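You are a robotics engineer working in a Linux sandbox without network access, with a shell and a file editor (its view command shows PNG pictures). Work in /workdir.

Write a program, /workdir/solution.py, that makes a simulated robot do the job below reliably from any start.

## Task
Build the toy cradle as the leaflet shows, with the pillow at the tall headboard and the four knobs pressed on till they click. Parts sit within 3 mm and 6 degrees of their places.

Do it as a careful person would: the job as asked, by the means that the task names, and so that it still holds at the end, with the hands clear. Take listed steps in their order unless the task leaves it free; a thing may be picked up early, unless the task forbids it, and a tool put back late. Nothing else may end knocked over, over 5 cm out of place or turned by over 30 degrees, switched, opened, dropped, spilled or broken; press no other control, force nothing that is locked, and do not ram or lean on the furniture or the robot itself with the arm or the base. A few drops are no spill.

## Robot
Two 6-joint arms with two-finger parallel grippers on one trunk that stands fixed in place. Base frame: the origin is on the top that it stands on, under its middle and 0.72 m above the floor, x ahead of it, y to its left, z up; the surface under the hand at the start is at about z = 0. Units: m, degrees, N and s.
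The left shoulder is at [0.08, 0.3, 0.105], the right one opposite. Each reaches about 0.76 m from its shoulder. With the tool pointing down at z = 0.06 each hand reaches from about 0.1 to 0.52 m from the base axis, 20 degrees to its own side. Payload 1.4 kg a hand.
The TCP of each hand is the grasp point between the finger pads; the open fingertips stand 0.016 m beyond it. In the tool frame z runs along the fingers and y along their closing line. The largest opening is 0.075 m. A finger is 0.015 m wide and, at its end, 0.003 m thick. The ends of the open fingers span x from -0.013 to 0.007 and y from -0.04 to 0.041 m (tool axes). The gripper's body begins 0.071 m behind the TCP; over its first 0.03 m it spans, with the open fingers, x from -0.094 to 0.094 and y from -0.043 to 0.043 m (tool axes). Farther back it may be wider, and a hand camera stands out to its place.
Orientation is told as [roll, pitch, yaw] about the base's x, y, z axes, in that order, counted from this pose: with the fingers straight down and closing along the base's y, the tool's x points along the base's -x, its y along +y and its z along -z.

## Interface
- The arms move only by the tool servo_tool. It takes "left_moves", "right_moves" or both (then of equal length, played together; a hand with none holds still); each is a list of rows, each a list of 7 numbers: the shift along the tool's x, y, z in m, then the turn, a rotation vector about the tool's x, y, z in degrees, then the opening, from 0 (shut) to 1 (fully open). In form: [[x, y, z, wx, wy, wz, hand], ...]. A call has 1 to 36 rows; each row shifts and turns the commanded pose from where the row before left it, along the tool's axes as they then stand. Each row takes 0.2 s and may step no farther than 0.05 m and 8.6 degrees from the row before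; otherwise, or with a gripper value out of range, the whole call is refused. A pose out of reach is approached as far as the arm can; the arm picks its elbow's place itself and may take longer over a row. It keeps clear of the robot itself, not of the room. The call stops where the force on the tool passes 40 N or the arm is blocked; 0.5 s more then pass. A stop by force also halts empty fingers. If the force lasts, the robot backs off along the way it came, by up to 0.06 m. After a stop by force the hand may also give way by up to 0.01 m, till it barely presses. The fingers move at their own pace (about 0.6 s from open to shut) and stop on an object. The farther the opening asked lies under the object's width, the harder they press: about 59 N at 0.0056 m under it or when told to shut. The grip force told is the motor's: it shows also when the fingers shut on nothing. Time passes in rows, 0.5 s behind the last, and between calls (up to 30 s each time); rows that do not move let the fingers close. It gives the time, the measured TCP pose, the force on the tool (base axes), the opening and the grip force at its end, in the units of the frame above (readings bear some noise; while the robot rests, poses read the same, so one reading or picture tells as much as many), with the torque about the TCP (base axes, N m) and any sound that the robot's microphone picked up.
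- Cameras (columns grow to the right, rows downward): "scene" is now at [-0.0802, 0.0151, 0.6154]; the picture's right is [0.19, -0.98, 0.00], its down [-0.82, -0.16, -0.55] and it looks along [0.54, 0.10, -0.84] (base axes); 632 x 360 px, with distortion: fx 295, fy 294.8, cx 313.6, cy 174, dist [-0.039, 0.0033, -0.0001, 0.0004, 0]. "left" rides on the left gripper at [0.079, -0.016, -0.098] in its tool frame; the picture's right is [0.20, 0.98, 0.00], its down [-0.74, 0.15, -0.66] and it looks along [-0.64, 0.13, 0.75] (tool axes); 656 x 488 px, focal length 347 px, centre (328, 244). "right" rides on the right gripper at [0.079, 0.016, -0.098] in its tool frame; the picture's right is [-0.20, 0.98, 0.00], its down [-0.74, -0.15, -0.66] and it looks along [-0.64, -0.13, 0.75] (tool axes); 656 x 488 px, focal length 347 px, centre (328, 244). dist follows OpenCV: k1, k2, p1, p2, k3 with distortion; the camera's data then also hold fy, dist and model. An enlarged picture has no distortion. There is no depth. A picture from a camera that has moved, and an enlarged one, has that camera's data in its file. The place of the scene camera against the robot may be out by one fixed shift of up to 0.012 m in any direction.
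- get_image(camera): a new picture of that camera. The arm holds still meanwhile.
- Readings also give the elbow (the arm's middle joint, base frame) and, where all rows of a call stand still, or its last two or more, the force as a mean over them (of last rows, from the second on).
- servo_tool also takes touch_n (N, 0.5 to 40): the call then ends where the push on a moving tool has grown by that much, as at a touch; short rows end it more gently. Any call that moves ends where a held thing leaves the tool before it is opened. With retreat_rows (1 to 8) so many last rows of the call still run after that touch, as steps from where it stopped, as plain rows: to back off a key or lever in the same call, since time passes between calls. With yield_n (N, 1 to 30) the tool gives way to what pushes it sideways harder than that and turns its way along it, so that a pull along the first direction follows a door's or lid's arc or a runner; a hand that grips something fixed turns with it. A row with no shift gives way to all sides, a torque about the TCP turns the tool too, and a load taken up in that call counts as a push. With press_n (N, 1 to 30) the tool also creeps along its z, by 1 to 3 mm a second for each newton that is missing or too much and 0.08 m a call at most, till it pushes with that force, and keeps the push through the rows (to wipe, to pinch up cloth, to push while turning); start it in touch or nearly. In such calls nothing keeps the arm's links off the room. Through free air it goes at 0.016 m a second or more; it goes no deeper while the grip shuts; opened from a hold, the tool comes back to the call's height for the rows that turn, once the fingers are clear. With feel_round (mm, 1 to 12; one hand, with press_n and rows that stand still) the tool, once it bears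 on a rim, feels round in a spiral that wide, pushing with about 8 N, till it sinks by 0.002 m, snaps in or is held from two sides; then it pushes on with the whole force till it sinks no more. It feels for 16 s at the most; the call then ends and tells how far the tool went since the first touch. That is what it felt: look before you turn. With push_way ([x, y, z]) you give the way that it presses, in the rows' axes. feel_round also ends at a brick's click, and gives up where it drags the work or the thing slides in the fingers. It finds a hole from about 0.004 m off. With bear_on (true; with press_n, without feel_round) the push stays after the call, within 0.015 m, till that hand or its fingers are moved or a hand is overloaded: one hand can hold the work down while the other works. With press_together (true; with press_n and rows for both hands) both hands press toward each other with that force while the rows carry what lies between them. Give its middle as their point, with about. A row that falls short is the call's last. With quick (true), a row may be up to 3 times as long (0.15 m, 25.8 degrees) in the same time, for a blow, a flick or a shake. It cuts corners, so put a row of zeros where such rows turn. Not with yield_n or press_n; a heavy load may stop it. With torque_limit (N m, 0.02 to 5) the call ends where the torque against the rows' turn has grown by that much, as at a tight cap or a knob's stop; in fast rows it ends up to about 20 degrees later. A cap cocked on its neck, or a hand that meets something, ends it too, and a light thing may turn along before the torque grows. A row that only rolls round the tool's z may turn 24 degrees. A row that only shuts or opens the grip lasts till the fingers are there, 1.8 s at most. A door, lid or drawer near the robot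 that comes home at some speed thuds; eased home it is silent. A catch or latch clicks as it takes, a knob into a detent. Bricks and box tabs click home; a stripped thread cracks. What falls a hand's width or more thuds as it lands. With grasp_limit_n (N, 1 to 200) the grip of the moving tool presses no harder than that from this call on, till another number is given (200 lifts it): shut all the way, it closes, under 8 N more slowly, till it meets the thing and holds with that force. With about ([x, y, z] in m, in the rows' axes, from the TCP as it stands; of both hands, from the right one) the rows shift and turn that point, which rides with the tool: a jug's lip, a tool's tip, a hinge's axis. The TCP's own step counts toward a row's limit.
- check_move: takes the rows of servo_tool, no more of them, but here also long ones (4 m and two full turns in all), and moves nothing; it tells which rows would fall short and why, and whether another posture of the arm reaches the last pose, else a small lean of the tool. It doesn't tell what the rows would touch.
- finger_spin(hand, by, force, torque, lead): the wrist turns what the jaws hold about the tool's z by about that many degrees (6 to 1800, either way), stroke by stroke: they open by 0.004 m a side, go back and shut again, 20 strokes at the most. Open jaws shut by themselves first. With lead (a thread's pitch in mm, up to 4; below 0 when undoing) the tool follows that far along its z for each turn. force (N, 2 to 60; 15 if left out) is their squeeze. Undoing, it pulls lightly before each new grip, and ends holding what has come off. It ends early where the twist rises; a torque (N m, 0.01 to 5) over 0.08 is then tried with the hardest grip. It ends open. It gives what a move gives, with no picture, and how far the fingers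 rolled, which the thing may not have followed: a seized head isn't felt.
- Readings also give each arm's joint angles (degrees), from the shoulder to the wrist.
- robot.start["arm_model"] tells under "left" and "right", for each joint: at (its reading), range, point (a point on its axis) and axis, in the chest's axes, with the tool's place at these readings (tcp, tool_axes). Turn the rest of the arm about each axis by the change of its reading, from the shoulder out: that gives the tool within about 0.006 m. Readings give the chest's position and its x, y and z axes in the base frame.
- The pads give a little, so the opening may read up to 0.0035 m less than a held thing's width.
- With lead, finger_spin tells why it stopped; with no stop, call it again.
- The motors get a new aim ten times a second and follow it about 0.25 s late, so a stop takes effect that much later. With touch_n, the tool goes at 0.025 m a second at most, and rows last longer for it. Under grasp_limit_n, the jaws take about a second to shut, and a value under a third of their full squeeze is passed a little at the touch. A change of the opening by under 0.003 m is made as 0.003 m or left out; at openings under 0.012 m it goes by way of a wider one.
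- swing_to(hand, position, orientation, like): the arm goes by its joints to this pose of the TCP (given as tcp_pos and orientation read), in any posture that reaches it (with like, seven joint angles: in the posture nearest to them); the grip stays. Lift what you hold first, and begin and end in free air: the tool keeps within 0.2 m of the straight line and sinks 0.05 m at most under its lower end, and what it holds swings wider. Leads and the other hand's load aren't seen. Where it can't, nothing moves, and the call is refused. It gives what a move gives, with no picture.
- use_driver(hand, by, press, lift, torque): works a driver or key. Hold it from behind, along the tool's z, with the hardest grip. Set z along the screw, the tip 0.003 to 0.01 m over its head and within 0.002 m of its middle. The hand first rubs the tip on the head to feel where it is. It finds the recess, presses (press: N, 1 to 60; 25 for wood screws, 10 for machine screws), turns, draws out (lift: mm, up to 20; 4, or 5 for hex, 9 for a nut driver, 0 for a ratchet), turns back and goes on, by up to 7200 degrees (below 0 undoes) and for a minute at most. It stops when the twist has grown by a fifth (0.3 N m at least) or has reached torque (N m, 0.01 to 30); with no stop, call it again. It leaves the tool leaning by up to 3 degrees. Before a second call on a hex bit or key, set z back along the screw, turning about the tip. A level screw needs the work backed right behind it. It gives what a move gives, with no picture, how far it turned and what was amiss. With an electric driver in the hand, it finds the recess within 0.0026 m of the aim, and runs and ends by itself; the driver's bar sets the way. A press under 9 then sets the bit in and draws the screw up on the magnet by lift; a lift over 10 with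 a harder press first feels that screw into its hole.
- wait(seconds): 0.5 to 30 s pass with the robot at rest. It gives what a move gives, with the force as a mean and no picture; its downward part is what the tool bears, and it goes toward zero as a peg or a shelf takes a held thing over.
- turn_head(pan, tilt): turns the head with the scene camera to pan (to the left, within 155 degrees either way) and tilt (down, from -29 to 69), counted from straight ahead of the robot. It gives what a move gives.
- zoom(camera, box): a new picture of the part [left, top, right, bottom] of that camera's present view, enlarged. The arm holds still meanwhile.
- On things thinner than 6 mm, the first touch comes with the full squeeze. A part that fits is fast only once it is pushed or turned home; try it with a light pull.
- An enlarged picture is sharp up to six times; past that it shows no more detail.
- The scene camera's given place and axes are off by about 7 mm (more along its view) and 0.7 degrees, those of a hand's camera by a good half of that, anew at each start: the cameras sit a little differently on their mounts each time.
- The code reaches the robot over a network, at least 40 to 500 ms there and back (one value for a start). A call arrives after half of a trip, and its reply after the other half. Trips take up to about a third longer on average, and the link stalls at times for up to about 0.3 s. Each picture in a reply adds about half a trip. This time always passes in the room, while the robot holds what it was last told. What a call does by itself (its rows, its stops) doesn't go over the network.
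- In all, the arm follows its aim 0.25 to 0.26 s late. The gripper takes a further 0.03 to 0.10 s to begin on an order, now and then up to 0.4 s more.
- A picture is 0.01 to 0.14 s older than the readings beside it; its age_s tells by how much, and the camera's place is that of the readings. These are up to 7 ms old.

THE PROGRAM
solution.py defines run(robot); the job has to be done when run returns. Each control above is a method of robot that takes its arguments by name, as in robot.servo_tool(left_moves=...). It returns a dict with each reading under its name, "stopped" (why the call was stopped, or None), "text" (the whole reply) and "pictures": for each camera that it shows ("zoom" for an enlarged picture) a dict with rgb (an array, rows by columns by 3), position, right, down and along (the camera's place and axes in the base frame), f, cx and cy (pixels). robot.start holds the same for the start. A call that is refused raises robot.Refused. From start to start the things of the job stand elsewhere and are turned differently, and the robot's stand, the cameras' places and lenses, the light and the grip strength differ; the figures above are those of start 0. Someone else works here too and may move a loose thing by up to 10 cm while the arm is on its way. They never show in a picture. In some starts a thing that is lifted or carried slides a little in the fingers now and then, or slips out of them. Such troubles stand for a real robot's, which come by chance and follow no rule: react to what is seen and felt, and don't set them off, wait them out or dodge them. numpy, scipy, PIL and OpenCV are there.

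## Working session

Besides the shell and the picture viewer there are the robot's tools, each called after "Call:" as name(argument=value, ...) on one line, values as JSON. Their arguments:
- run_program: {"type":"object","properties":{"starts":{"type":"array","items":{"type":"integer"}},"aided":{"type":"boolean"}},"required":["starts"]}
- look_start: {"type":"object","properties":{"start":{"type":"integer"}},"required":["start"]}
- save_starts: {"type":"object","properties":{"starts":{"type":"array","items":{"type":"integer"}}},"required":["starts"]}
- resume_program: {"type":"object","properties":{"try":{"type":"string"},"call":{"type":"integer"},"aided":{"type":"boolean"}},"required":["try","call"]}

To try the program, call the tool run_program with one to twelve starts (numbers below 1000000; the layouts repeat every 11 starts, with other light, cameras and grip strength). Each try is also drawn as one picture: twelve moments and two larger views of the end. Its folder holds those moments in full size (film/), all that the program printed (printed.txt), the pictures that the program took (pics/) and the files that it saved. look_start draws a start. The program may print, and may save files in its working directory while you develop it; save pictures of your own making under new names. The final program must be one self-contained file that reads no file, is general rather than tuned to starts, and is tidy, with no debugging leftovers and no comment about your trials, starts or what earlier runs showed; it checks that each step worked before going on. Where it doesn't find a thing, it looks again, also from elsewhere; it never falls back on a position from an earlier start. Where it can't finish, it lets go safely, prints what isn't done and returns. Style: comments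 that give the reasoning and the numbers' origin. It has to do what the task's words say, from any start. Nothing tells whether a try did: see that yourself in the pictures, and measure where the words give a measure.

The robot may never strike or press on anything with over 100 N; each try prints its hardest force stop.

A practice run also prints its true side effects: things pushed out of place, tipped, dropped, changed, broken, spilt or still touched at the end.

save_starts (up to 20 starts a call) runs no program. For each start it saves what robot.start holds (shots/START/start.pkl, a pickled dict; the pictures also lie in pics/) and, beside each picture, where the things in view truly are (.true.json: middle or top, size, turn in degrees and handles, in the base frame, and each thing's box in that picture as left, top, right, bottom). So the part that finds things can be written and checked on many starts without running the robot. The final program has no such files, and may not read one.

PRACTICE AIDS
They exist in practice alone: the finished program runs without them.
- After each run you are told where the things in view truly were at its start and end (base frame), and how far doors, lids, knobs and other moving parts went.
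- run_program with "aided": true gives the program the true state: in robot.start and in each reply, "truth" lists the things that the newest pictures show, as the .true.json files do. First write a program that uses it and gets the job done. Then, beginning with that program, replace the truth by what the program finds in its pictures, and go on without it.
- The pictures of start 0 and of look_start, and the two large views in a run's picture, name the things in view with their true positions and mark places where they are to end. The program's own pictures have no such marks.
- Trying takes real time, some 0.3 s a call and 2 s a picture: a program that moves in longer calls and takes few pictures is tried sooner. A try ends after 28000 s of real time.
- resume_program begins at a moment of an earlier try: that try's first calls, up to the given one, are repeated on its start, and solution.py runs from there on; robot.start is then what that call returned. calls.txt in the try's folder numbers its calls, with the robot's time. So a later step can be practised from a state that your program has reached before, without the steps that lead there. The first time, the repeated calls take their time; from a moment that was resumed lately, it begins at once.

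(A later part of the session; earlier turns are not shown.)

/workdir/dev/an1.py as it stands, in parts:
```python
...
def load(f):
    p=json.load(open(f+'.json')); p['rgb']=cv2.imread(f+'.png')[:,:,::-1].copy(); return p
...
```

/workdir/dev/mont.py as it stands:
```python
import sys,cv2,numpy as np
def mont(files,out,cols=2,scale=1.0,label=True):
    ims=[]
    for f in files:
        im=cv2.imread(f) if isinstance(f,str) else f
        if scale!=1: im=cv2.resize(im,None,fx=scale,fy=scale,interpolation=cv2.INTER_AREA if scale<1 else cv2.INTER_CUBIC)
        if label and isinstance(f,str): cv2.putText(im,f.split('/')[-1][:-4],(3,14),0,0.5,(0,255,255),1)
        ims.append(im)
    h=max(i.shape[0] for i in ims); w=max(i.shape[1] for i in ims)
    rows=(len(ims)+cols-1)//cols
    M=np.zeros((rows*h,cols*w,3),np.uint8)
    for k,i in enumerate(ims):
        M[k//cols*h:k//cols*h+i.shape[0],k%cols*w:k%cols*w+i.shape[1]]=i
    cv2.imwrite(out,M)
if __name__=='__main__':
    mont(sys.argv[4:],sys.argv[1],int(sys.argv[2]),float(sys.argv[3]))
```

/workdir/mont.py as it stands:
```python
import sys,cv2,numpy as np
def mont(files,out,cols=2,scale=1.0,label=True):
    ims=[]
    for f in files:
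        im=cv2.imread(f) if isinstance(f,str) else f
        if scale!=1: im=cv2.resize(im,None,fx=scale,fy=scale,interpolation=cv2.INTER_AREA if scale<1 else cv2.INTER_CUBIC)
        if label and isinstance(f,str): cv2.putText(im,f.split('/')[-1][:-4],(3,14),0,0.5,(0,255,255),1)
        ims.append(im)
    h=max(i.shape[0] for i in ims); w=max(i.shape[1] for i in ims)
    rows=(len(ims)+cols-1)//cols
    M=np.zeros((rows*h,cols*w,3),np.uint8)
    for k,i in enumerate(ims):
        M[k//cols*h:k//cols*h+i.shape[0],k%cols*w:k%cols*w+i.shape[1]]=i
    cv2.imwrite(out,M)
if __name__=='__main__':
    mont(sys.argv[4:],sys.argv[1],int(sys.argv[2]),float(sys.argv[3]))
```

```bash
cd /workdir && cat src/a_base.py src/b_shapes.py
```

```text
import math

import cv2
import numpy as np
from scipy.spatial import ConvexHull
from scipy.spatial.transform import Rotation

MM = 0.001
DEG = math.pi / 180


# ---------------------------------------------------------------- poses

def rot(vector):
    return cv2.Rodrigues(np.asarray(vector, float))[0]


def rotvec(matrix):
    return Rotation.from_matrix(matrix).as_rotvec()


def rx(angle):
    return rot([angle * DEG, 0, 0])


def ry(angle):
    return rot([0, angle * DEG, 0])


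def rz(angle):
    return rot([0, 0, angle * DEG])


def frame(axes=np.eye(3), origin=(0, 0, 0)):
    pose = np.eye(4)
    pose[:3, :3], pose[:3, 3] = axes, origin
    return pose


def shift(x=0.0, y=0.0, z=0.0):
    return frame(origin=(x, y, z))


def inv(pose):
    return frame(pose[:3, :3].T, -pose[:3, :3].T @ pose[:3, 3])


def apply(pose, points):
    return np.asarray(points) @ pose[:3, :3].T + pose[:3, 3]


def twist(pose):
    """A small pose as six numbers: its shift and its rotation vector."""
    return np.r_[pose[:3, 3], rotvec(pose[:3, :3])]


def untwist(six):
    return frame(rot(six[3:]), six[:3])


def norm(vector):
    return float(np.linalg.norm(vector))


def heading(vector):
    return math.atan2(vector[1], vector[0]) / DEG


def lean(pose):
    """Degrees between a pose's z and the vertical."""
    return math.acos(np.clip(pose[2, 2], -1, 1)) / DEG


def spread(mm, degrees):
    """Standard deviations of a twist, from mm and degrees (one number or three)."""
    return np.r_[np.ones(3) * mm * MM, np.ones(3) * degrees * DEG]


# ---------------------------------------------------------------- the arms

# Lengths, the forearm's built-in bend and the joint ranges are those of robot.start["arm_model"].
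SIDE = {"left": 1, "right": -1}
UPPER_ARM, FOREARM, WRIST, BEND, SHOULDER_OUT = 0.264, 0.25224, 0.074, 13.76, 0.02
WRIST_IN_TOOL = np.array([-0.044, 0, -0.1663])
RANGES = np.array([[-148, 173], [-88, 118], [2, 175], [-88, 88], [2, 178], [-118, 118]])
DOWN = np.diag([-1.0, 1, -1])


def arm_base(hand):
    return np.array([0.06, 0.3 * SIDE[hand], 0.1053])


def forward(hand, joints):
    side = SIDE[hand]
    a, b, c, d, e, f = joints
    slopes = np.array([b, b + c - BEND, b + c + d]) * DEG
    links = np.array([UPPER_ARM, FOREARM, WRIST])
    plane = rz(-side * a)
    wrist = arm_base(hand) + plane @ [SHOULDER_OUT + links @ np.sin(slopes), 0, links @ np.cos(slopes)]
    axes = plane @ ry(b + c + d - 180) @ rx(side * (e - 90)) @ rz(side * f) @ DOWN
    return frame(axes, wrist - axes @ WRIST_IN_TOOL)


def inverse(hand, pose):
    """Elbow-up joint angles for a tool pose; the arm stretched toward it if it is too far."""
    side = SIDE[hand]
    wrist = apply(pose, WRIST_IN_TOOL) - arm_base(hand)
    bearing = heading(wrist)
    m = rz(-bearing) @ pose[:3, :3] @ DOWN
    roll = math.asin(min(1, max(-1, -m[1, 2])))
    pitch, spin = math.atan2(m[0, 2], m[2, 2]), math.atan2(m[1, 0], m[1, 1])
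    out = math.hypot(wrist[0], wrist[1]) - SHOULDER_OUT + WRIST * math.sin(pitch)
    up = wrist[2] + WRIST * math.cos(pitch)
    k = min(1, max(-1, (out * out + up * up - UPPER_ARM ** 2 - FOREARM ** 2) / (2 * UPPER_ARM * FOREARM)))
    b = (math.atan2(out, up) - math.atan2(FOREARM * math.sqrt(1 - k * k), UPPER_ARM + FOREARM * k)) / DEG
    c = math.acos(k) / DEG + BEND
    return np.array([-side * bearing, b, c, pitch / DEG + 180 - b - c, 90 + side * roll / DEG, side * spin / DEG])


def reach(hand, pose):
    """Degrees to the nearest joint end; an elbow within 20 degrees of straight counts as one."""
    joints = inverse(hand, pose)
    return min((joints - RANGES[:, 0]).min(), (RANGES[:, 1] - joints).min(), joints[2] - BEND - 20)


def tool(origin, yaw=0.0, tilt=0.0):
    """Tool pose with the camera looking toward `yaw` and the fingers tilted that way from straight down."""
    return frame(rz(yaw) @ ry(-tilt) @ DOWN, origin)


def camera_mount(hand):
    """The hand camera (right, down, along) in the tool frame, as the robot tells it."""
    side = SIDE[hand]
    axes = np.array([[0.2035 * side, 0.9792, 0], [-0.739, 0.153 * side, -0.656], [-0.6425, 0.133 * side, 0.7548]])
    return frame(Rotation.from_matrix(axes.T).as_matrix(), [0.0787, -0.0167 * side, -0.097])


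# ---------------------------------------------------------------- shapes

TABLE, WOOD, PINK, WHITE, BROWN, FOAM, DARK, HOLE = range(8)


class Solid:
    """A convex piece of one colour, given by its corners in mm. Vague ones only hide and obstruct."""

    def __init__(self, corners, colour, vague=False):
        hull = ConvexHull(np.asarray(corners, float) * MM)
        self.colour, self.vague = colour, vague
        self.corners = hull.points[hull.vertices]
        self.centre = self.corners.mean(0)
        self.radius = np.linalg.norm(self.corners - self.centre, axis=1).max()
        self.planes = np.unique(hull.equations.round(7), axis=0)
        face = np.repeat(np.arange(len(hull.simplices)), 3)
        other = hull.neighbors.ravel()
        ends = hull.simplices[:, [[1, 2], [2, 0], [0, 1]]].reshape(-1, 2)
        keep = (face < other) & ((hull.equations[face, :3] * hull.equations[other, :3]).sum(1) < 0.99999)
        self.edges = hull.points[ends[keep]]
        self.sides = np.stack([hull.equations[face[keep]], hull.equations[other[keep]]], 1)

    def outline(self, eye):
        """The edges between a face that the eye sees and one that it doesn't."""
        facing = self.sides @ np.r_[eye, 1] > 0
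        return self.edges[facing[:, 0] != facing[:, 1]]

    def entry(self, eye, rays):
        """How far along each unit ray the solid begins (inf on a miss)."""
        found = np.full(len(rays), np.inf)
        to_centre = self.centre - eye
        near = np.flatnonzero(to_centre @ to_centre - (rays @ to_centre) ** 2 < self.radius ** 2)
        if len(near):
            rate = rays[near] @ self.planes[:, :3].T + 1e-12
            cross = -(self.planes @ np.r_[eye, 1]) / rate
            first, last = np.where(rate < 0, cross, -np.inf).max(1), np.where(rate > 0, cross, np.inf).min(1)
            found[near] = np.where((first < last) & (first > 0), first, np.inf)
        return found

    def gap(self, points):
        """A lower bound on each point's distance to the solid (negative inside)."""
        return (points @ self.planes[:, :3].T + self.planes[:, 3]).max(1)


def block(centre, size, colour, bevel=0.0, vague=False):
    """A box standing on `centre`, with its edges taken off by `bevel`."""
    signs = np.array([[x, y, z] for x in (-1, 1) for y in (-1, 1) for z in (-1, 1)])
    corners = [signs * (np.array(size) / 2 - bevel * (1 - axis)) for axis in np.eye(3)]
    return Solid(np.vstack(corners) + centre + [0, 0, size[2] / 2], colour, vague)


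def turned(profile, colour, x=0.0, y=0.0):
    """A convex turned piece from (radius, height) pairs."""
    angles = np.arange(32) * math.pi / 16
    return Solid([[x + r * math.cos(a), y + r * math.sin(a), z] for r, z in profile for a in angles], colour)


def slab(outline, x, thickness, colour, vague=False):
    """A plate across x, from the (y, z) corners of one half."""
    return Solid([[x + s * thickness / 2, t * y, z] for y, z in outline for s in (-1, 1) for t in (-1, 1)],
                 colour, vague)


def hole(radius, x, y, z):
    return turned([(radius, z), (radius, z + 0.02)], HOLE, x, y)


def pegs(y, top):
    """The 8 mm peg under a post or spindle and the 6.5 mm peg on it; both end in a chamfer."""
    return [turned([(2.8, -11), (4, -9.8), (4, 0)], WOOD, 0, y),
            turned([(3.25, 66), (3.25, top - 1.1), (2.2, top)], WOOD, 0, y)]


def end_board(outline):
    posts = [block((0, y, 0), (14, 14, 66), WHITE, 0.6) for y in (-45, 45)]
    return posts + pegs(-45, 85) + pegs(45, 85) + [slab(outline, 0, 7, WHITE)]


# All sizes in mm, measured in enlarged pictures of the parts. A part's origin is the middle of the
# face it rests on in the finished cradle, and its x runs along the cradle.
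HOLE_X, HOLE_Y = (-84, -28, 28, 84), 45
SHAPES = {
    "floor": [block((0, 0, 20), (192, 112, 16), WOOD)]
    + [slab([(78, 20), (78, 14), (60, 5), (40, 0)], x, 12, WOOD, vague=True) for x in (-68, 68)]
    + [hole(4.4, x, y, 36) for x in HOLE_X for y in (-HOLE_Y, HOLE_Y)],
    "holder": [block((0, 0, 0), (186, 120, 16), BROWN)],
    "headboard": end_board([(38, 7), (38, 54), (31, 68), (24, 77.5), (16, 82.5), (8, 85.3), (0, 86)]),
    "footboard": end_board([(38, 7), (38, 53.5), (20, 55.3), (0, 56)]),
    "spindle": pegs(0, 74) + [turned([(7, 0), (7, 5), (5, 9)], PINK), turned([(5, 57), (7, 61), (7, 66)], PINK),
                              turned([(5, 9), (7.2, 22), (7.2, 44), (5, 57)], PINK)],
    "mattress": [block((0, 0, 0), (148, 58, 16), FOAM, 2.5), block((52, 0, 16), (34, 46, 10), WHITE, 2.5)],
    "rail": [block((0, 0, 0), (190, 16, 10), WHITE)] + [hole(3.9, x, 0, 10) for x in HOLE_X],
    "knob": [turned([(8.5, 0), (8.5, 8)], PINK), turned([(7.5, 8), (10, 13), (10, 18), (8, 22), (4, 24)], PINK)],
}


def finger(side):
    """One finger in the tool frame, its pad in the plane y = 0: rows of (z, near x, far x, thickness)."""
    def piece(rows):
        return Solid([[x, side * y, z] for z, near, far, thick in rows for x in (near, far) for y in (0, thick)], DARK)
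    return [piece([(16, 6.5, -6, 3), (-11, 6.5, -31, 8)]), piece([(-11, 6.5, -31, 8), (-38, 6.5, -60, 18), (-62, 6.5, -94, 28)])]


SHAPES["finger+"], SHAPES["finger-"] = finger(1), finger(-1)
SHAPES["palm"] = [block((-44, 0, -100), (100, 100, 38), DARK, vague=True), block((-44, 0, -200), (60, 60, 100), DARK, vague=True)]


class Body:
    """A thing of some kind at some pose."""

    def __init__(self, kind, pose):
        self.kind, self.pose, self.solids = kind, pose, SHAPES[kind]

    def corners(self):
        return apply(self.pose, np.vstack([solid.corners for solid in self.solids]))


def gripper(pose, width):
    return [Body("finger+", pose @ shift(y=width / 2)), Body("finger-", pose @ shift(y=-width / 2)), Body("palm", pose)]


def cast(bodies, eye, rays):
    """Distance to the first solid on each unit ray, and its colour."""
    depth, colour = np.full(len(rays), np.inf), np.full(len(rays), TABLE)
    for body in bodies:
        own_eye, own_rays = apply(inv(body.pose), eye), rays @ body.pose[:3, :3]
        for solid in body.solids:
            entry = solid.entry(own_eye, own_rays)
            nearer = entry < depth
            depth[nearer], colour[nearer] = entry[nearer], solid.colour
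    return depth, colour
```

```bash
cd /workdir && cat src/c_sight.py dev/dv.py dev/t1.py
```

```text
# ---------------------------------------------------------------- pictures

# Hue as (log red/green, log blue/green), which shading hardly changes: each colour's mean, and how
# far it strays across and along the line from grey to it.
HUES = {TABLE: (-0.15, 0.09, 0.05, 0.09), FOAM: (-0.13, 0.06, 0.05, 0.08), WOOD: (0.20, -0.50, 0.055, 0.17),
        PINK: (0.44, -0.01, 0.09, 0.17), WHITE: (0.04, -0.10, 0.05, 0.10), BROWN: (0.33, -0.42, 0.06, 0.13),
        DARK: (0.03, -0.07, 0.06, 0.10)}


def step(value, width):
    return 0.5 + 0.5 * np.tanh(value / width)


def shades(rgb):
    """Hue and log brightness; the 8 keeps the grain of black pixels from counting as colour."""
    lifted = rgb + 8
    return np.stack([np.log(lifted[..., 0] / lifted[..., 1]), np.log(lifted[..., 2] / lifted[..., 1]),
                     np.log(lifted.mean(-1))], -1)


def lookup(image, pixels):
    flat = pixels.reshape(-1, 2)
    padded = np.zeros((-(-len(flat) // 512) * 512, 2), np.float32)
    padded[:len(flat)] = flat
    values = cv2.remap(image, padded.reshape(-1, 512, 2), None, cv2.INTER_LINEAR, borderMode=cv2.BORDER_REPLICATE)
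    return values.reshape(len(padded), -1)[:len(flat)].reshape(pixels.shape[:-1] + image.shape[2:])


class Shot:
    """A picture without distortion, and the pose of its camera."""

    def __init__(self, picture, pose):
        self.pose, self.f = pose, picture["f"]
        # Pixel (0, 0) has its middle at (0.5, 0.5) in the camera's data.
        self.middle = np.array([picture["cx"], picture["cy"]]) - 0.5
        self.rgb = cv2.GaussianBlur(picture["rgb"].astype(np.float32), (0, 0), 0.7)
        self.size = np.array(self.rgb.shape[1::-1])
        self.shades = shades(self.rgb)
        # Exposure differs from picture to picture, so brightness counts from that of the blue top.
        blue = self.shades[self.shades[..., 1] - self.shades[..., 0] > 0.15]
        self.level = np.median(blue[:, 2] if len(blue) > 500 else self.shades[..., 2])
        self.maps = {}

    def project(self, points):
        local = apply(inv(self.pose), points)
        depth = np.maximum(local[..., 2:], 0.005)
        return local[..., :2] / depth * self.f + self.middle, depth[..., 0]

    def rays(self, pixels):
        local = np.c_[(np.atleast_2d(pixels) - self.middle) / self.f, np.ones(len(np.atleast_2d(pixels)))]
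        return local / np.linalg.norm(local, axis=1)[:, None] @ self.pose[:3, :3].T

    def at_height(self, pixels, z):
        rays, eye = self.rays(pixels), self.pose[:3, 3]
        return eye + rays * ((z - eye[2]) / np.minimum(rays[:, 2], -0.01))[:, None]

    def shows(self, pixels, border=0):
        return ((pixels > border) & (pixels < self.size - 1 - border)).all(-1)

    def likeness(self, colour, shade):
        """0 to 1: how well these shades suit a colour."""
        u, v, across, along = HUES[colour]
        way = np.array([u, v]) / math.hypot(u, v)
        du, dv, light = shade[..., 0] - u, shade[..., 1] - v, shade[..., 2] - self.level
        off = ((du * way[0] + dv * way[1]) / along) ** 2 + ((du * way[1] - dv * way[0]) / across) ** 2
        hue = 1 / (1 + (off / 3) ** 2)
        if colour == WHITE:
            return hue * step(light + 0.15, 0.25)
        if colour == DARK:
            return hue * step(-0.15 - light, 0.25)
        if colour == FOAM:
            return hue * step(light - 0.1, 0.3)
        return hue

    def map(self, colour, blur=0):
        if (colour, blur) not in self.maps:
            self.maps[colour, blur] = (cv2.GaussianBlur(self.map(colour), (0, 0), blur) if blur else
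                                       self.likeness(colour, self.shades).astype(np.float32))
        return self.maps[colour, blur]


class Marks:
    """Points along the visible outlines of some bodies in one shot, with outward normals and colours."""

    def __init__(self, shot, bodies, others, spacing=4.0, most=500):
        self.shot, eye = shot, shot.pose[:3, 3]
        ends, centres, colours, holes = [], [], [], []
        for body in bodies:
            own_eye = apply(inv(body.pose), eye)
            for solid in body.solids:
                if not solid.vague:
                    edges = apply(body.pose, solid.outline(own_eye))
                    ends.append(edges)
                    centres += [apply(body.pose, solid.centre)] * len(edges)
                    # A hole's rim is an edge of the face around it, with something darker beyond.
                    colours += [body.solids[0].colour if solid.colour == HOLE else solid.colour] * len(edges)
                    holes += [solid.colour == HOLE] * len(edges)
        ends = np.vstack(ends)
        pixels, depth = shot.project(ends)
        along = pixels[:, 1] - pixels[:, 0]
        length = np.linalg.norm(along, axis=1) * (depth.min(1) > 0.02)
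        total = np.cumsum(length)
        at = np.arange(spacing / 2, total[-1], spacing)
        edge = np.searchsorted(total, at)
        part = ((total[edge] - at) / length[edge])[:, None]
        points = ends[edge, 0] * part + ends[edge, 1] * (1 - part)
        pixels, depth = shot.project(points)
        normals = along[edge][:, ::-1] * [1, -1] / length[edge, None]
        normals *= np.sign(((pixels - shot.project(np.array(centres)[edge])[0]) * normals).sum(1))[:, None]
        colours, holes = np.array(colours)[edge], np.array(holes)[edge]
        keep = np.flatnonzero(shot.shows(pixels, 3))
        keep = keep[::1 + len(keep) // (3 * most)]
        # A mark counts if nothing hides it and another colour lies just beyond it.
        n, distance = len(keep), np.linalg.norm(points[keep] - eye, axis=1)
        probes = np.vstack([pixels[keep] + side * normals[keep] for side in (-0.3, 2.0)])
        hit, seen = cast(list(bodies) + list(others), eye, shot.rays(probes))
        own = np.where(holes[keep], HOLE, colours[keep])
        good = (seen[:n] == own) & (hit[:n] > distance - 0.004) & (seen[n:] != own)
        good &= (hit[n:] > distance - 0.003) | (seen[n:] != DARK)
        keep = keep[good]
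        keep = keep[::1 + len(keep) // most]
        self.points, self.colours, self.holes = points[keep], colours[keep], holes[keep]
        self.normals = normals[keep] * np.where(self.holes, -1, 1)[:, None]

    def __len__(self):
        return len(self.points)

    def contrast(self, points, blur):
        """For sets of moved marks: how much more of their colour lies inside than outside."""
        pixels = self.shot.project(points)[0]
        gain = np.zeros(pixels.shape[:-1])
        for colour in set(self.colours):
            mine, image = self.colours == colour, self.shot.map(colour, blur)
            out = self.normals[mine] * blur
            gain[:, mine] = lookup(image, pixels[:, mine] - out) - lookup(image, pixels[:, mine] + out)
        return gain * self.shot.shows(pixels)

    def edges(self, radius):
        """Candidate edges along each normal: their offsets in pixels, and how well each suits its mark."""
        shot = self.shot
        offsets = np.arange(-radius - 3, radius + 4)
        line = shot.project(self.points)[0][:, None] + offsets[:, None] * self.normals[:, None]
        sideways = self.normals[:, None, ::-1] * [1, -1]
        rgb = sum(lookup(shot.rgb, line + k * sideways) for k in (-1, 0, 1)) / 3
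        shade = shades(rgb)
        slope = np.linalg.norm(rgb[:, 2:] - rgb[:, :-2], axis=2)
        before, here, after = slope[:, 1:-3], slope[:, 2:-2], slope[:, 3:-1]
        peak = (here >= before) & (here > after)
        exact = offsets[3:-3] + 0.5 * (after - before) / np.maximum(2 * here - before - after, 1e-6) * peak
        inner, outer = (shade[:, :-6] + shade[:, 1:-5]) / 2, (shade[:, 6:] + shade[:, 5:-1]) / 2
        jump = (((inner - outer) * [1, 1, 0.6]) ** 2).sum(2)
        suits = np.zeros_like(jump)
        for colour in set(self.colours):
            mine = self.colours == colour
            inside, outside = shot.likeness(colour, inner[mine]), shot.likeness(colour, outer[mine])
            suits[mine] = np.sqrt(inside) * (1 - 0.7 * outside * ~self.holes[mine, None])
        suits[self.holes] *= step(inner[self.holes, :, 2] - outer[self.holes, :, 2] - 0.1, 0.08)
        return exact, peak * suits * jump / (jump + 0.1 ** 2)


class Fit:
    """Moves bodies together till their outlines lie on the edges in some shots.

    The move is a twist about `anchor`, expected to lie within `sigma`. `move` is the result in the
    room's frame, `doubt` what is left of `sigma`, and `support` the share of each shot's marks
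    that found an edge.
    """

    def __init__(self, shots, bodies, others, anchor, sigma, search=True):
        self.shots, self.bodies, self.others, self.anchor, self.sigma = shots, bodies, others, anchor, sigma
        self.twist, self.doubt = np.zeros(6), sigma
        if search:
            self.search()
        for radius in (6, 3, 2):
            self.settle(radius)

    @property
    def move(self):
        return self.anchor @ untwist(self.twist) @ inv(self.anchor)

    def marks(self, **how):
        moved = [Body(body.kind, self.move @ body.pose) for body in self.bodies]
        return [Marks(shot, moved, self.others, **how) for shot in self.shots]

    def search(self):
        """A shrinking cloud of random moves finds the right valley on blurred colour maps."""
        random = np.random.default_rng(0)
        marks = [m for m in self.marks(spacing=6, most=160) if len(m) > 5]
        mean, cloud = np.zeros(6), np.diag(self.sigma ** 2)
        for _ in range(9 if marks else 0):
            twists = mean + random.standard_normal((300, 6)) @ np.linalg.cholesky(cloud).T
            turns = Rotation.from_rotvec(twists[:, 3:]).as_matrix()
            gains = []
            for m in marks:
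                local = apply(inv(self.anchor), m.points) @ turns.transpose(0, 2, 1) + twists[:, None, :3]
                points = apply(self.anchor, local)
                scatter = np.median((m.shot.project(points[:40])[0] * m.normals).sum(2).std(0))
                gains.append(m.contrast(points, 2 ** int(np.clip(math.log2(scatter + 1e-3), 1, 4))))
            score = np.hstack(gains).mean(1) - 0.002 * ((twists / self.sigma) ** 2).sum(1)
            best = twists[np.argsort(-score)[:30]]
            mean, cloud = best.mean(0), 0.25 * cloud + 0.9 * np.cov(best.T)
        self.twist = mean

    def settle(self, radius):
        """Weighted least squares on the edges within `radius` pixels, trusting nearer ones more and more."""
        here = self.anchor @ untwist(self.twist)
        sets = []
        self.found = marks = self.marks()
        for m in marks:
            if len(m):
                pixels, depth = m.shot.project(m.points)
                local = apply(inv(here), m.points)
                rates = [((m.shot.project(apply(here @ untwist(1e-5 * axis), local))[0] - pixels) * m.normals).sum(1)
                         for axis in np.eye(6)]
                # A third of a pixel for the picture and 0.15 mm for the shapes.
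                noise = np.hypot(0.35, 0.15 * MM * m.shot.f / depth)
                sets.append((np.array(rates).T / 1e-5, noise) + m.edges(radius))
        self.support = [0.0] * len(marks)
        if not sets:
            return
        rates, noise, offsets, suits = (np.concatenate(column) for column in zip(*sets))
        change, prior = np.zeros(6), np.diag(self.sigma ** -2.0)
        for width in np.geomspace(radius / 2, 0.5, 7):
            miss = offsets - (rates @ change)[:, None]
            pull = suits * np.exp(-0.5 * miss ** 2 / (width ** 2 + noise ** 2)[:, None])
            strength = pull.sum(1)
            aim = (pull * offsets).sum(1) / (strength + 1e-9)
            # Neighbouring marks err together, so four count as one.
            weight = strength / (strength + 0.15) / noise ** 2 / 4
            information = rates.T * weight @ rates + prior
            change = np.linalg.solve(information, rates.T * weight @ aim - prior @ self.twist)
        self.twist = twist(untwist(self.twist) @ untwist(change))
        self.doubt = np.sqrt(np.diag(np.linalg.inv(information)))
        self.hits = np.split(strength > 0.15, np.cumsum([len(m) for m in marks])[:-1])
        self.support = [float(hits.sum() / max(len(hits), 12)) for hits in self.hits]


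import sys,glob,json,pickle,time
sys.path.insert(0,'/workdir/dev')
for f in sorted(glob.glob('/workdir/src/[a-c]_*.py')): exec(compile(open(f).read(),f,'exec'))
from mont import mont
np.set_printoptions(precision=2,suppress=True,linewidth=170)
def campose(p): return frame(Rotation.from_matrix(np.array([p['right'],p['down'],p['along']]).T).as_matrix(),p['position'])
def rpose(r,h): return frame(Rotation.from_euler('xyz',r[h+'_orientation'],degrees=True).as_matrix()@DOWN,r[h+'_tcp_pos'])
def tw(x): return np.r_[x[:3]*1000,x[3:]/DEG]
def draw(fit,k=0,s=1,txt=''):
    im=cv2.resize(fit.shots[k].rgb[:,:,::-1].astype(np.uint8),None,fx=s,fy=s,interpolation=cv2.INTER_CUBIC)
    m=fit.found[k]
    if len(m):
        for u,h in zip(m.shot.project(m.points)[0],fit.hits[k]): cv2.circle(im,tuple(((u+.5)*s*4-2).round().astype(int)),4,(0,255,0) if h else (0,0,255),-1,cv2.LINE_AA,2)
    cv2.putText(im,txt+' %.2f'%fit.support[k],(3,14),0,0.5,(0,255,255),1)
    return im
def loadpic(f):
    p=json.load(open(f+'.json')); p['rgb']=cv2.imread(f+'.png')[:,:,::-1].copy(); return p
def kit(H):
    return [Body('holder',H),Body('headboard',H@shift(-.071,0,.016)),Body('footboard',H@shift(-.021,0,.016))]+[Body('spindle',H@shift(x,y,.016)) for x in(.029,.074) for y in(-.03,.03)]
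exec(open('/workdir/dev/dv.py').read())
L=pickle.load(open('runs/005_start0/log.pkl','rb'))
F=Body('floor',frame(rz(-1),[0.342,0.091,0])); K=kit(frame(rz(-103),[0.283,0.309,0]))
out=[]
for p in L:
    h=p['cam']; M=rpose(p['read'],h); s=Shot(p,campose(p)); t=time.time()
    B,O=([F],K) if p['tag'].startswith('floor') else (K,[F])
    f=Fit([s],B,O+gripper(M,0.075),M,spread(5,[1.5,1.5,3]))
    print(h,p['tag'],len(f.found[0]),np.round(f.support,2),-tw(f.twist),tw(f.doubt),round(time.time()-t,2))
    out.append(draw(f))
mont([out[i] for i in (0,9,13,15,19,25)],'tmp/a.png',3,0.9)
```

```bash
cd /workdir && cat dev/kin.py && cat solution.py && ls runs/* | head -80 && cat shots/0/pics/000_scene.true.json | python3 -c "
import json,sys
d=json.load(sys.stdin)
print(type(d))
for t in (d if isinstance(d,list) else d['things'] if 'things' in d else [d]): print(json.dumps(t)[:400])"
```

```text
import numpy as np, cv2, pickle, math
from scipy.spatial.transform import Rotation as Rot
D=math.pi/180
R0=np.diag([-1.,1,-1])
def rot(v): return cv2.Rodrigues(np.asarray(v,float))[0]
def rotvec(R): return Rot.from_matrix(R).as_rotvec()
def Rz(a): return rot([0,0,a*D])
def Ry(a): return rot([0,a*D,0])
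def Rx(a): return rot([a*D,0,0])
def frame(R=np.eye(3),p=(0,0,0)):
    T=np.eye(4); T[:3,:3]=R; T[:3,3]=p; return T
def inv(T): return frame(T[:3,:3].T,-T[:3,:3].T@T[:3,3])
def ap(T,P): return np.asarray(P)@T[:3,:3].T+T[:3,3]
def pose(r,h): return frame(Rot.from_euler('xyz',r[h+'_orientation'],degrees=True).as_matrix()@R0,r[h+'_tcp_pos'])
def joints(r,h): return np.array(r[h+'_joint angles'])[[0,1,3,4,5,6]]
SIDE={'left':1,'right':-1}
UP,FORE,BEND,WR=0.264,0.25224,13.76,0.074
WT=np.array([-0.044,0,-0.1663])
LIM=np.array([[-148,173],[-88,118],[2,175],[-88,88],[2,178],[-118,118]])
def fk(h,q):
    s=SIDE[h]; a,b,c,d,e,f=q
    ang=np.array([b,b+c-BEND,b+c+d])*D; L=np.array([UP,FORE,WR])
    A=Rz(-s*a)
    W=np.array([0.06,0.3*s,0.1053])+A@[0.02+L@np.sin(ang),0,L@np.cos(ang)]
    R=A@Ry(b+c+d-180)@Rx(s*(e-90))@Rz(s*f)@R0
    return frame(R,W-R@WT)
def ik(h,T):
    s=SIDE[h]; R=T[:3,:3]
    W=ap(T,WT)-[0.06,0.3*s,0.1053]
    az=math.atan2(W[1],W[0])/D
    M=Rz(-az)@R@R0
    roll=math.asin(np.clip(-M[1,2],-1,1))/D; pitch=math.atan2(M[0,2],M[2,2])/D; spin=math.atan2(M[1,0],M[1,1])/D
    r=math.hypot(W[0],W[1])-0.02+WR*math.sin(pitch*D); z=W[2]+WR*math.cos(pitch*D)
    k=(r*r+z*z-UP*UP-FORE*FORE)/(2*UP*FORE)
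    if abs(k)>1: return None
    el=math.acos(k)
    b=(math.atan2(r,z)-math.atan2(FORE*math.sin(el),UP+FORE*k))/D
    c=el/D+BEND
    return np.array([-s*az,b,c,pitch+180-b-c,90+s*roll,s*spin])
def margin(h,T):
    q=ik(h,T)
    if q is None: return -99
    return min((q-LIM[:,0]).min(),(LIM[:,1]-q).min(),q[2]-BEND-15)
def tool(p,yaw=0,tilt=0,roll=0): return frame(Rz(yaw)@Ry(-tilt)@Rx(roll)@R0,p)
def campose(p): return frame(np.array([p['right'],p['down'],p['along']]).T,p['position'])
class Rob:
    def __init__(s,robot):
        s.r=robot; s.last=robot.start; s.cmd={h:pose(robot.start,h) for h in SIDE}; s.open={h:1. for h in SIDE}; s.log=[]; s.f=open('log.txt','w')
    def say(s,*a): print(*a,file=s.f,flush=True)
    def rows(s,h,Ts,step=0.03,astep=7):
        rows=[]; C=s.cmd[h]
        for T in Ts:
            dl=inv(C)@T; w=rotvec(dl[:3,:3]); n=max(1,math.ceil(max(np.linalg.norm(dl[:3,3])/step,np.linalg.norm(w)/D/astep)))
            P=C
            for k in range(1,n+1):
                N=C@frame(rot(w*k/n),dl[:3,3]*k/n); d=inv(P)@N
                rows.append([*map(float,d[:3,3]),*map(float,rotvec(d[:3,:3])/D),s.open[h]]); P=N
            C=T
        return rows
    def go(s,h,*Ts,step=0.03,astep=7,hold=0,**k):
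        rows=s.rows(h,Ts,step,astep)+[[0,0,0,0,0,0,s.open[h]]]*hold
        for i in range(0,len(rows),36):
            r=s.r.servo_tool(**{h+'_moves':rows[i:i+36]},**k)
            if r['stopped']: s.say('STOP',r['stopped']); break
        s.cmd[h]=Ts[-1]; s.last=r
        return r
    def grip(s,h,w,**k):
        s.open[h]=min(1,w/0.075); s.last=s.r.servo_tool(**{h+'_moves':[[0,0,0,0,0,0,s.open[h]]]},**k); return s.last
    def pic(s,cam,box=None,tag=''):
        r=s.r.get_image(camera=cam) if box is None else s.r.zoom(camera=cam,box=[float(b) for b in box])
        p=dict(list(r['pictures'].values())[0]); p.update(cam=cam,tag=tag,box=box,truth=r.get('truth'),read={k:v for k,v in s.last.items() if k not in('pictures','truth')},cmd=dict(s.cmd))
        s.log.append(p); return p
    def save(s): pickle.dump(s.log,open('log.pkl','wb'))
CAM={h:frame(Rot.from_matrix(np.array([[0.2035*s,0.9792,0],[-0.739,0.153*s,-0.656],[-0.6425,0.133*s,0.7548]]).T).as_matrix(),[0.0787,-0.0167*s,-0.097]) for h,s in SIDE.items()}
def view(h,P,yaw,tilt,d,up=12):
    T=tool([0,0,0],yaw,tilt); C=T@CAM[h]
    ray=C[:3,:3]@[0,-math.sin(up*D),math.cos(up*D)]
    T[:3,3]=np.array(P)-ray*d-C[:3,3]
    return T
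def boxat(C,P,size,f=347,cx=328,cy=244,W=656,H=488):
    Q=ap(inv(C),P); u=Q[:2]/Q[2]*f+[cx,cy]; hh=size/2/Q[2]*f; hw=hh*W/H
    u=np.clip(u,[hw,hh],[W-hw,H-hh])
    return [u[0]-hw,u[1]-hh,u[0]+hw,u[1]+hh]
import sys; sys.path.insert(0,'/workdir/dev')
from kin import *
def run(robot):
    R=Rob(robot); rng=np.random.default_rng(0); out=[]
    def err(h,T,tag):
        M=pose(R.last,h); out.append((h,tag,1000*(M[:3,3]-T[:3,3]),ik(h,M)-ik(h,T)))
        R.say(h,tag,out[-1][2].round(1),out[-1][3].round(2))
    DB=np.array([0.45,0.8,0.8,0.7,0.7,0.7])
    for h,T0 in [('left',tool([0.33,0.1,0.12],-36,15)),('right',tool([0.42,-0.15,0.14],30,25))]:
        R.go(h,frame(p=[0,0,0.04])@T0)
        for mode in ['dith1','dith2','dith3','appr','dithdown']:
            for k in range(6):
                T=frame(p=rng.normal(0,0.002,3))@T0; q=ik(h,T)
                R.go(h,fk(h,q+rng.normal(0,1.5,6)))
                S=np.array([1,1,-1,1,1,1])
                if mode=='dith1': Ts=[fk(h,q+DB*S*a*(-1)**i) for i,a in enumerate(np.linspace(2.5,0.3,12))]+[T]
                if mode=='dith2': Ts=[fk(h,q+DB*S*a*(-1)**i) for i,a in enumerate(np.linspace(2,0.3,10)) for _ in (0,1)]+[T]
                if mode=='dith3': Ts=[fk(h,q+DB*S*a*(-1)**i) for i,a in enumerate(np.linspace(3.5,0.3,24))]+[T]
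                if mode=='appr':
                    qu=ik(h,frame(p=[0,0,0.02])@T)+[1.5,0,0,0,2,2]
                    Ts=[fk(h,qu)]*2+[fk(h,qu+(q-qu)*a) for a in np.linspace(0.2,1,5)]
                if mode=='dithdown': Ts=[fk(h,ik(h,frame(p=[0,0,max(0,0.012-0.001*i)])@T)+DB*S*1.8*(-1)**i) for i in range(14)]+[T]
                R.go(h,*Ts,hold=1); err(h,T,mode)
            E=np.array([np.r_[o[2],o[3]] for o in out[-6:]]); R.say('==',h,mode,'mean',E.mean(0).round(2),'sd',E.std(0,ddof=1).round(2))
        R.go(h,tool([0.3,0.3*SIDE[h],0.15],0,15))
runs/002_start0:
calls.txt
film
film.png
pics
printed.txt
solution.py

runs/003_start0:
calls.txt
film
film.png
pics
printed.txt
solution.py

runs/004_start0:
calls.txt
film
film.png
pics
printed.txt
solution.py

runs/005_start0:
calls.txt
film
film.png
log.pkl
log.txt
pics
printed.txt
solution.py

runs/006_start0:
calls.txt
film
film.png
log.pkl
log.txt
pics
printed.txt
solution.py

runs/007_start0:
calls.txt
film
film.png
log.pkl
log.txt
pics
printed.txt
solution.py

runs/008_start0:
calls.txt
film
film.png
log.txt
pics
printed.txt
solution.py
<class 'dict'>
{"name": "cradle floor", "centre": [0.342, 0.091, 0.018], "size": [0.192, 0.156, 0.036], "yaw": -1.0, "tilt": 0, "foot_top_z": [0.0, 0.036], "box": [274, 119, 349, 193]}
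{"name": "headboard", "centre": [0.299, 0.378, 0.054], "size": [0.014, 0.104, 0.097], "yaw": -103.0, "tilt": 0, "foot_top_z": [0.005, 0.102], "box": [175, 116, 209, 170]}
{"name": "footboard", "centre": [0.288, 0.33, 0.053], "size": [0.014, 0.104, 0.096], "yaw": -103.0, "tilt": 0, "foot_top_z": [0.005, 0.101], "box": [187, 123, 226, 178]}
{"name": "spindle", "centre": [0.248, 0.287, 0.048], "size": [0.014, 0.014, 0.085], "yaw": -103.0, "tilt": 0, "foot_top_z": [0.005, 0.09], "box": [212, 157, 226, 179]}
{"name": "spindle", "centre": [0.306, 0.274, 0.048], "size": [0.014, 0.014, 0.085], "yaw": -103.0, "tilt": 0, "foot_top_z": [0.005, 0.09], "box": [227, 137, 239, 160]}
{"name": "spindle", "centre": [0.238, 0.243, 0.048], "size": [0.014, 0.014, 0.085], "yaw": -103.0, "tilt": 0, "foot_top_z": [0.005, 0.09], "box": [230, 163, 243, 186]}
{"name": "spindle", "centre": [0.296, 0.229, 0.048], "size": [0.014, 0.014, 0.085], "yaw": -103.0, "tilt": 0, "foot_top_z": [0.005, 0.09], "box": [244, 143, 256, 166]}
{"name": "cradle mattress", "centre": [0.378, -0.371, 0.013], "size": [0.148, 0.058, 0.026], "yaw": -5.0, "tilt": 0, "foot_top_z": [0.0, 0.026], "box": [491, 147, 522, 204]}
{"name": "cradle rail", "centre": [0.163, 0.007, 0.005], "size": [0.19, 0.016, 0.01], "yaw": 52.0, "tilt": 0, "foot_top_z": [0.0, 0.01], "box": [305, 200, 373, 269]}
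{"name": "cradle rail", "centre": [0.197, -0.204, 0.005], "size": [0.19, 0.016, 0.01], "yaw": 67.0, "tilt": 0, "foot_top_z": [0.0, 0.01], "box": [394, 207, 484, 262]}
{"name": "cradle knob", "centre": [0.367, -0.189, 0.012], "size": [0.02, 0.02, 0.024], "yaw": 168.0, "tilt": 0, "foot_top_z": [0.0, 0.024], "box": [424, 161, 435, 171]}
{"name": "cradle knob", "centre": [0.314, -0.223, 0.012], "size": [0.02, 0.02, 0.024], "yaw": -59.0, "tilt": 0, "foot_top_z": [0.0, 0.024], "box": [440, 181, 451, 192]}
{"name": "cradle knob", "centre": [0.427, -0.188, 0.012], "size": [0.02, 0.02, 0.024], "yaw": 143.0, "tilt": 0, "foot_top_z": [0.0, 0.024], "box": [424, 141, 433, 152]}
{"name": "cradle knob", "centre": [0.322, -0.271, 0.012], "size": [0.02, 0.02, 0.024], "yaw": -168.0, "tilt": 0, "foot_top_z": [0.0, 0.024], "box": [460, 181, 472, 193]}
{"name": "peg holder", "centre": [0.283, 0.309, 0.008], "size": [0.186, 0.12, 0.016], "yaw": -103.0, "tilt": 0, "foot_top_z": [0.0, 0.016], "box": [178, 136, 266, 200]}
{"name": "soother", "centre": [0.438, 0.44, 0.015], "size": [0.014, 0.014, 0.016], "yaw": -90.0, "tilt": 0, "foot_top_z": [0.007, 0.023], "box": [192, 108, 198, 113]}
```

View /workdir/start0/pics/000_scene.png

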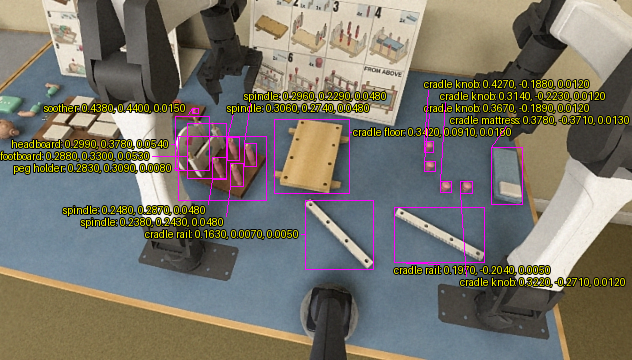

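```bash
cd /workdir && ls runs/003_start0/pics runs/006_start0/pics runs/007_start0/pics | grep png | tr '\n' ' '; python3 mont.py tmp/a.png 3 1.0 shots/{1,2,3,4,5,6,7,8,9,10}/pics/000_scene.png; python3 mont.py tmp/b.png 3 1.0 runs/003_start0/pics/*zoom*.png
```

```text
000_left.png 000_right.png 000_scene.png 002_zoom.png 003_zoom.png 004_zoom.png 005_zoom.png 006_zoom.png 007_zoom.png 008_zoom.png 009_zoom.png 000_left.png 000_right.png 000_scene.png 005_zoom.png 006_zoom.png 008_zoom.png 010_zoom.png 018_left.png 021_left.png 030_left.png 031_zoom.png 032_zoom.png 033_zoom.png 044_left.png 047_left.png 056_left.png 057_zoom.png 058_zoom.png 059_zoom.png 062_zoom.png 074_left.png 077_left.png 085_left.png 086_zoom.png 087_zoom.png 089_zoom.png 092_zoom.png 000_left.png 000_right.png 000_scene.png 008_right.png 012_right.png 015_right.png 021_right.png 022_zoom.png 026_zoom.png 029_zoom.png 042_right.png 045_right.png 048_right.png 055_right.png 056_zoom.png 059_zoom.png 063_zoom.png 075_right.png 079_right.png 082_right.png 088_right.png 089_zoom.png 093_zoom.png 097_zoom.png 109_zoom.png 110_zoom.png 114_zoom.png 117_zoom.png 
```

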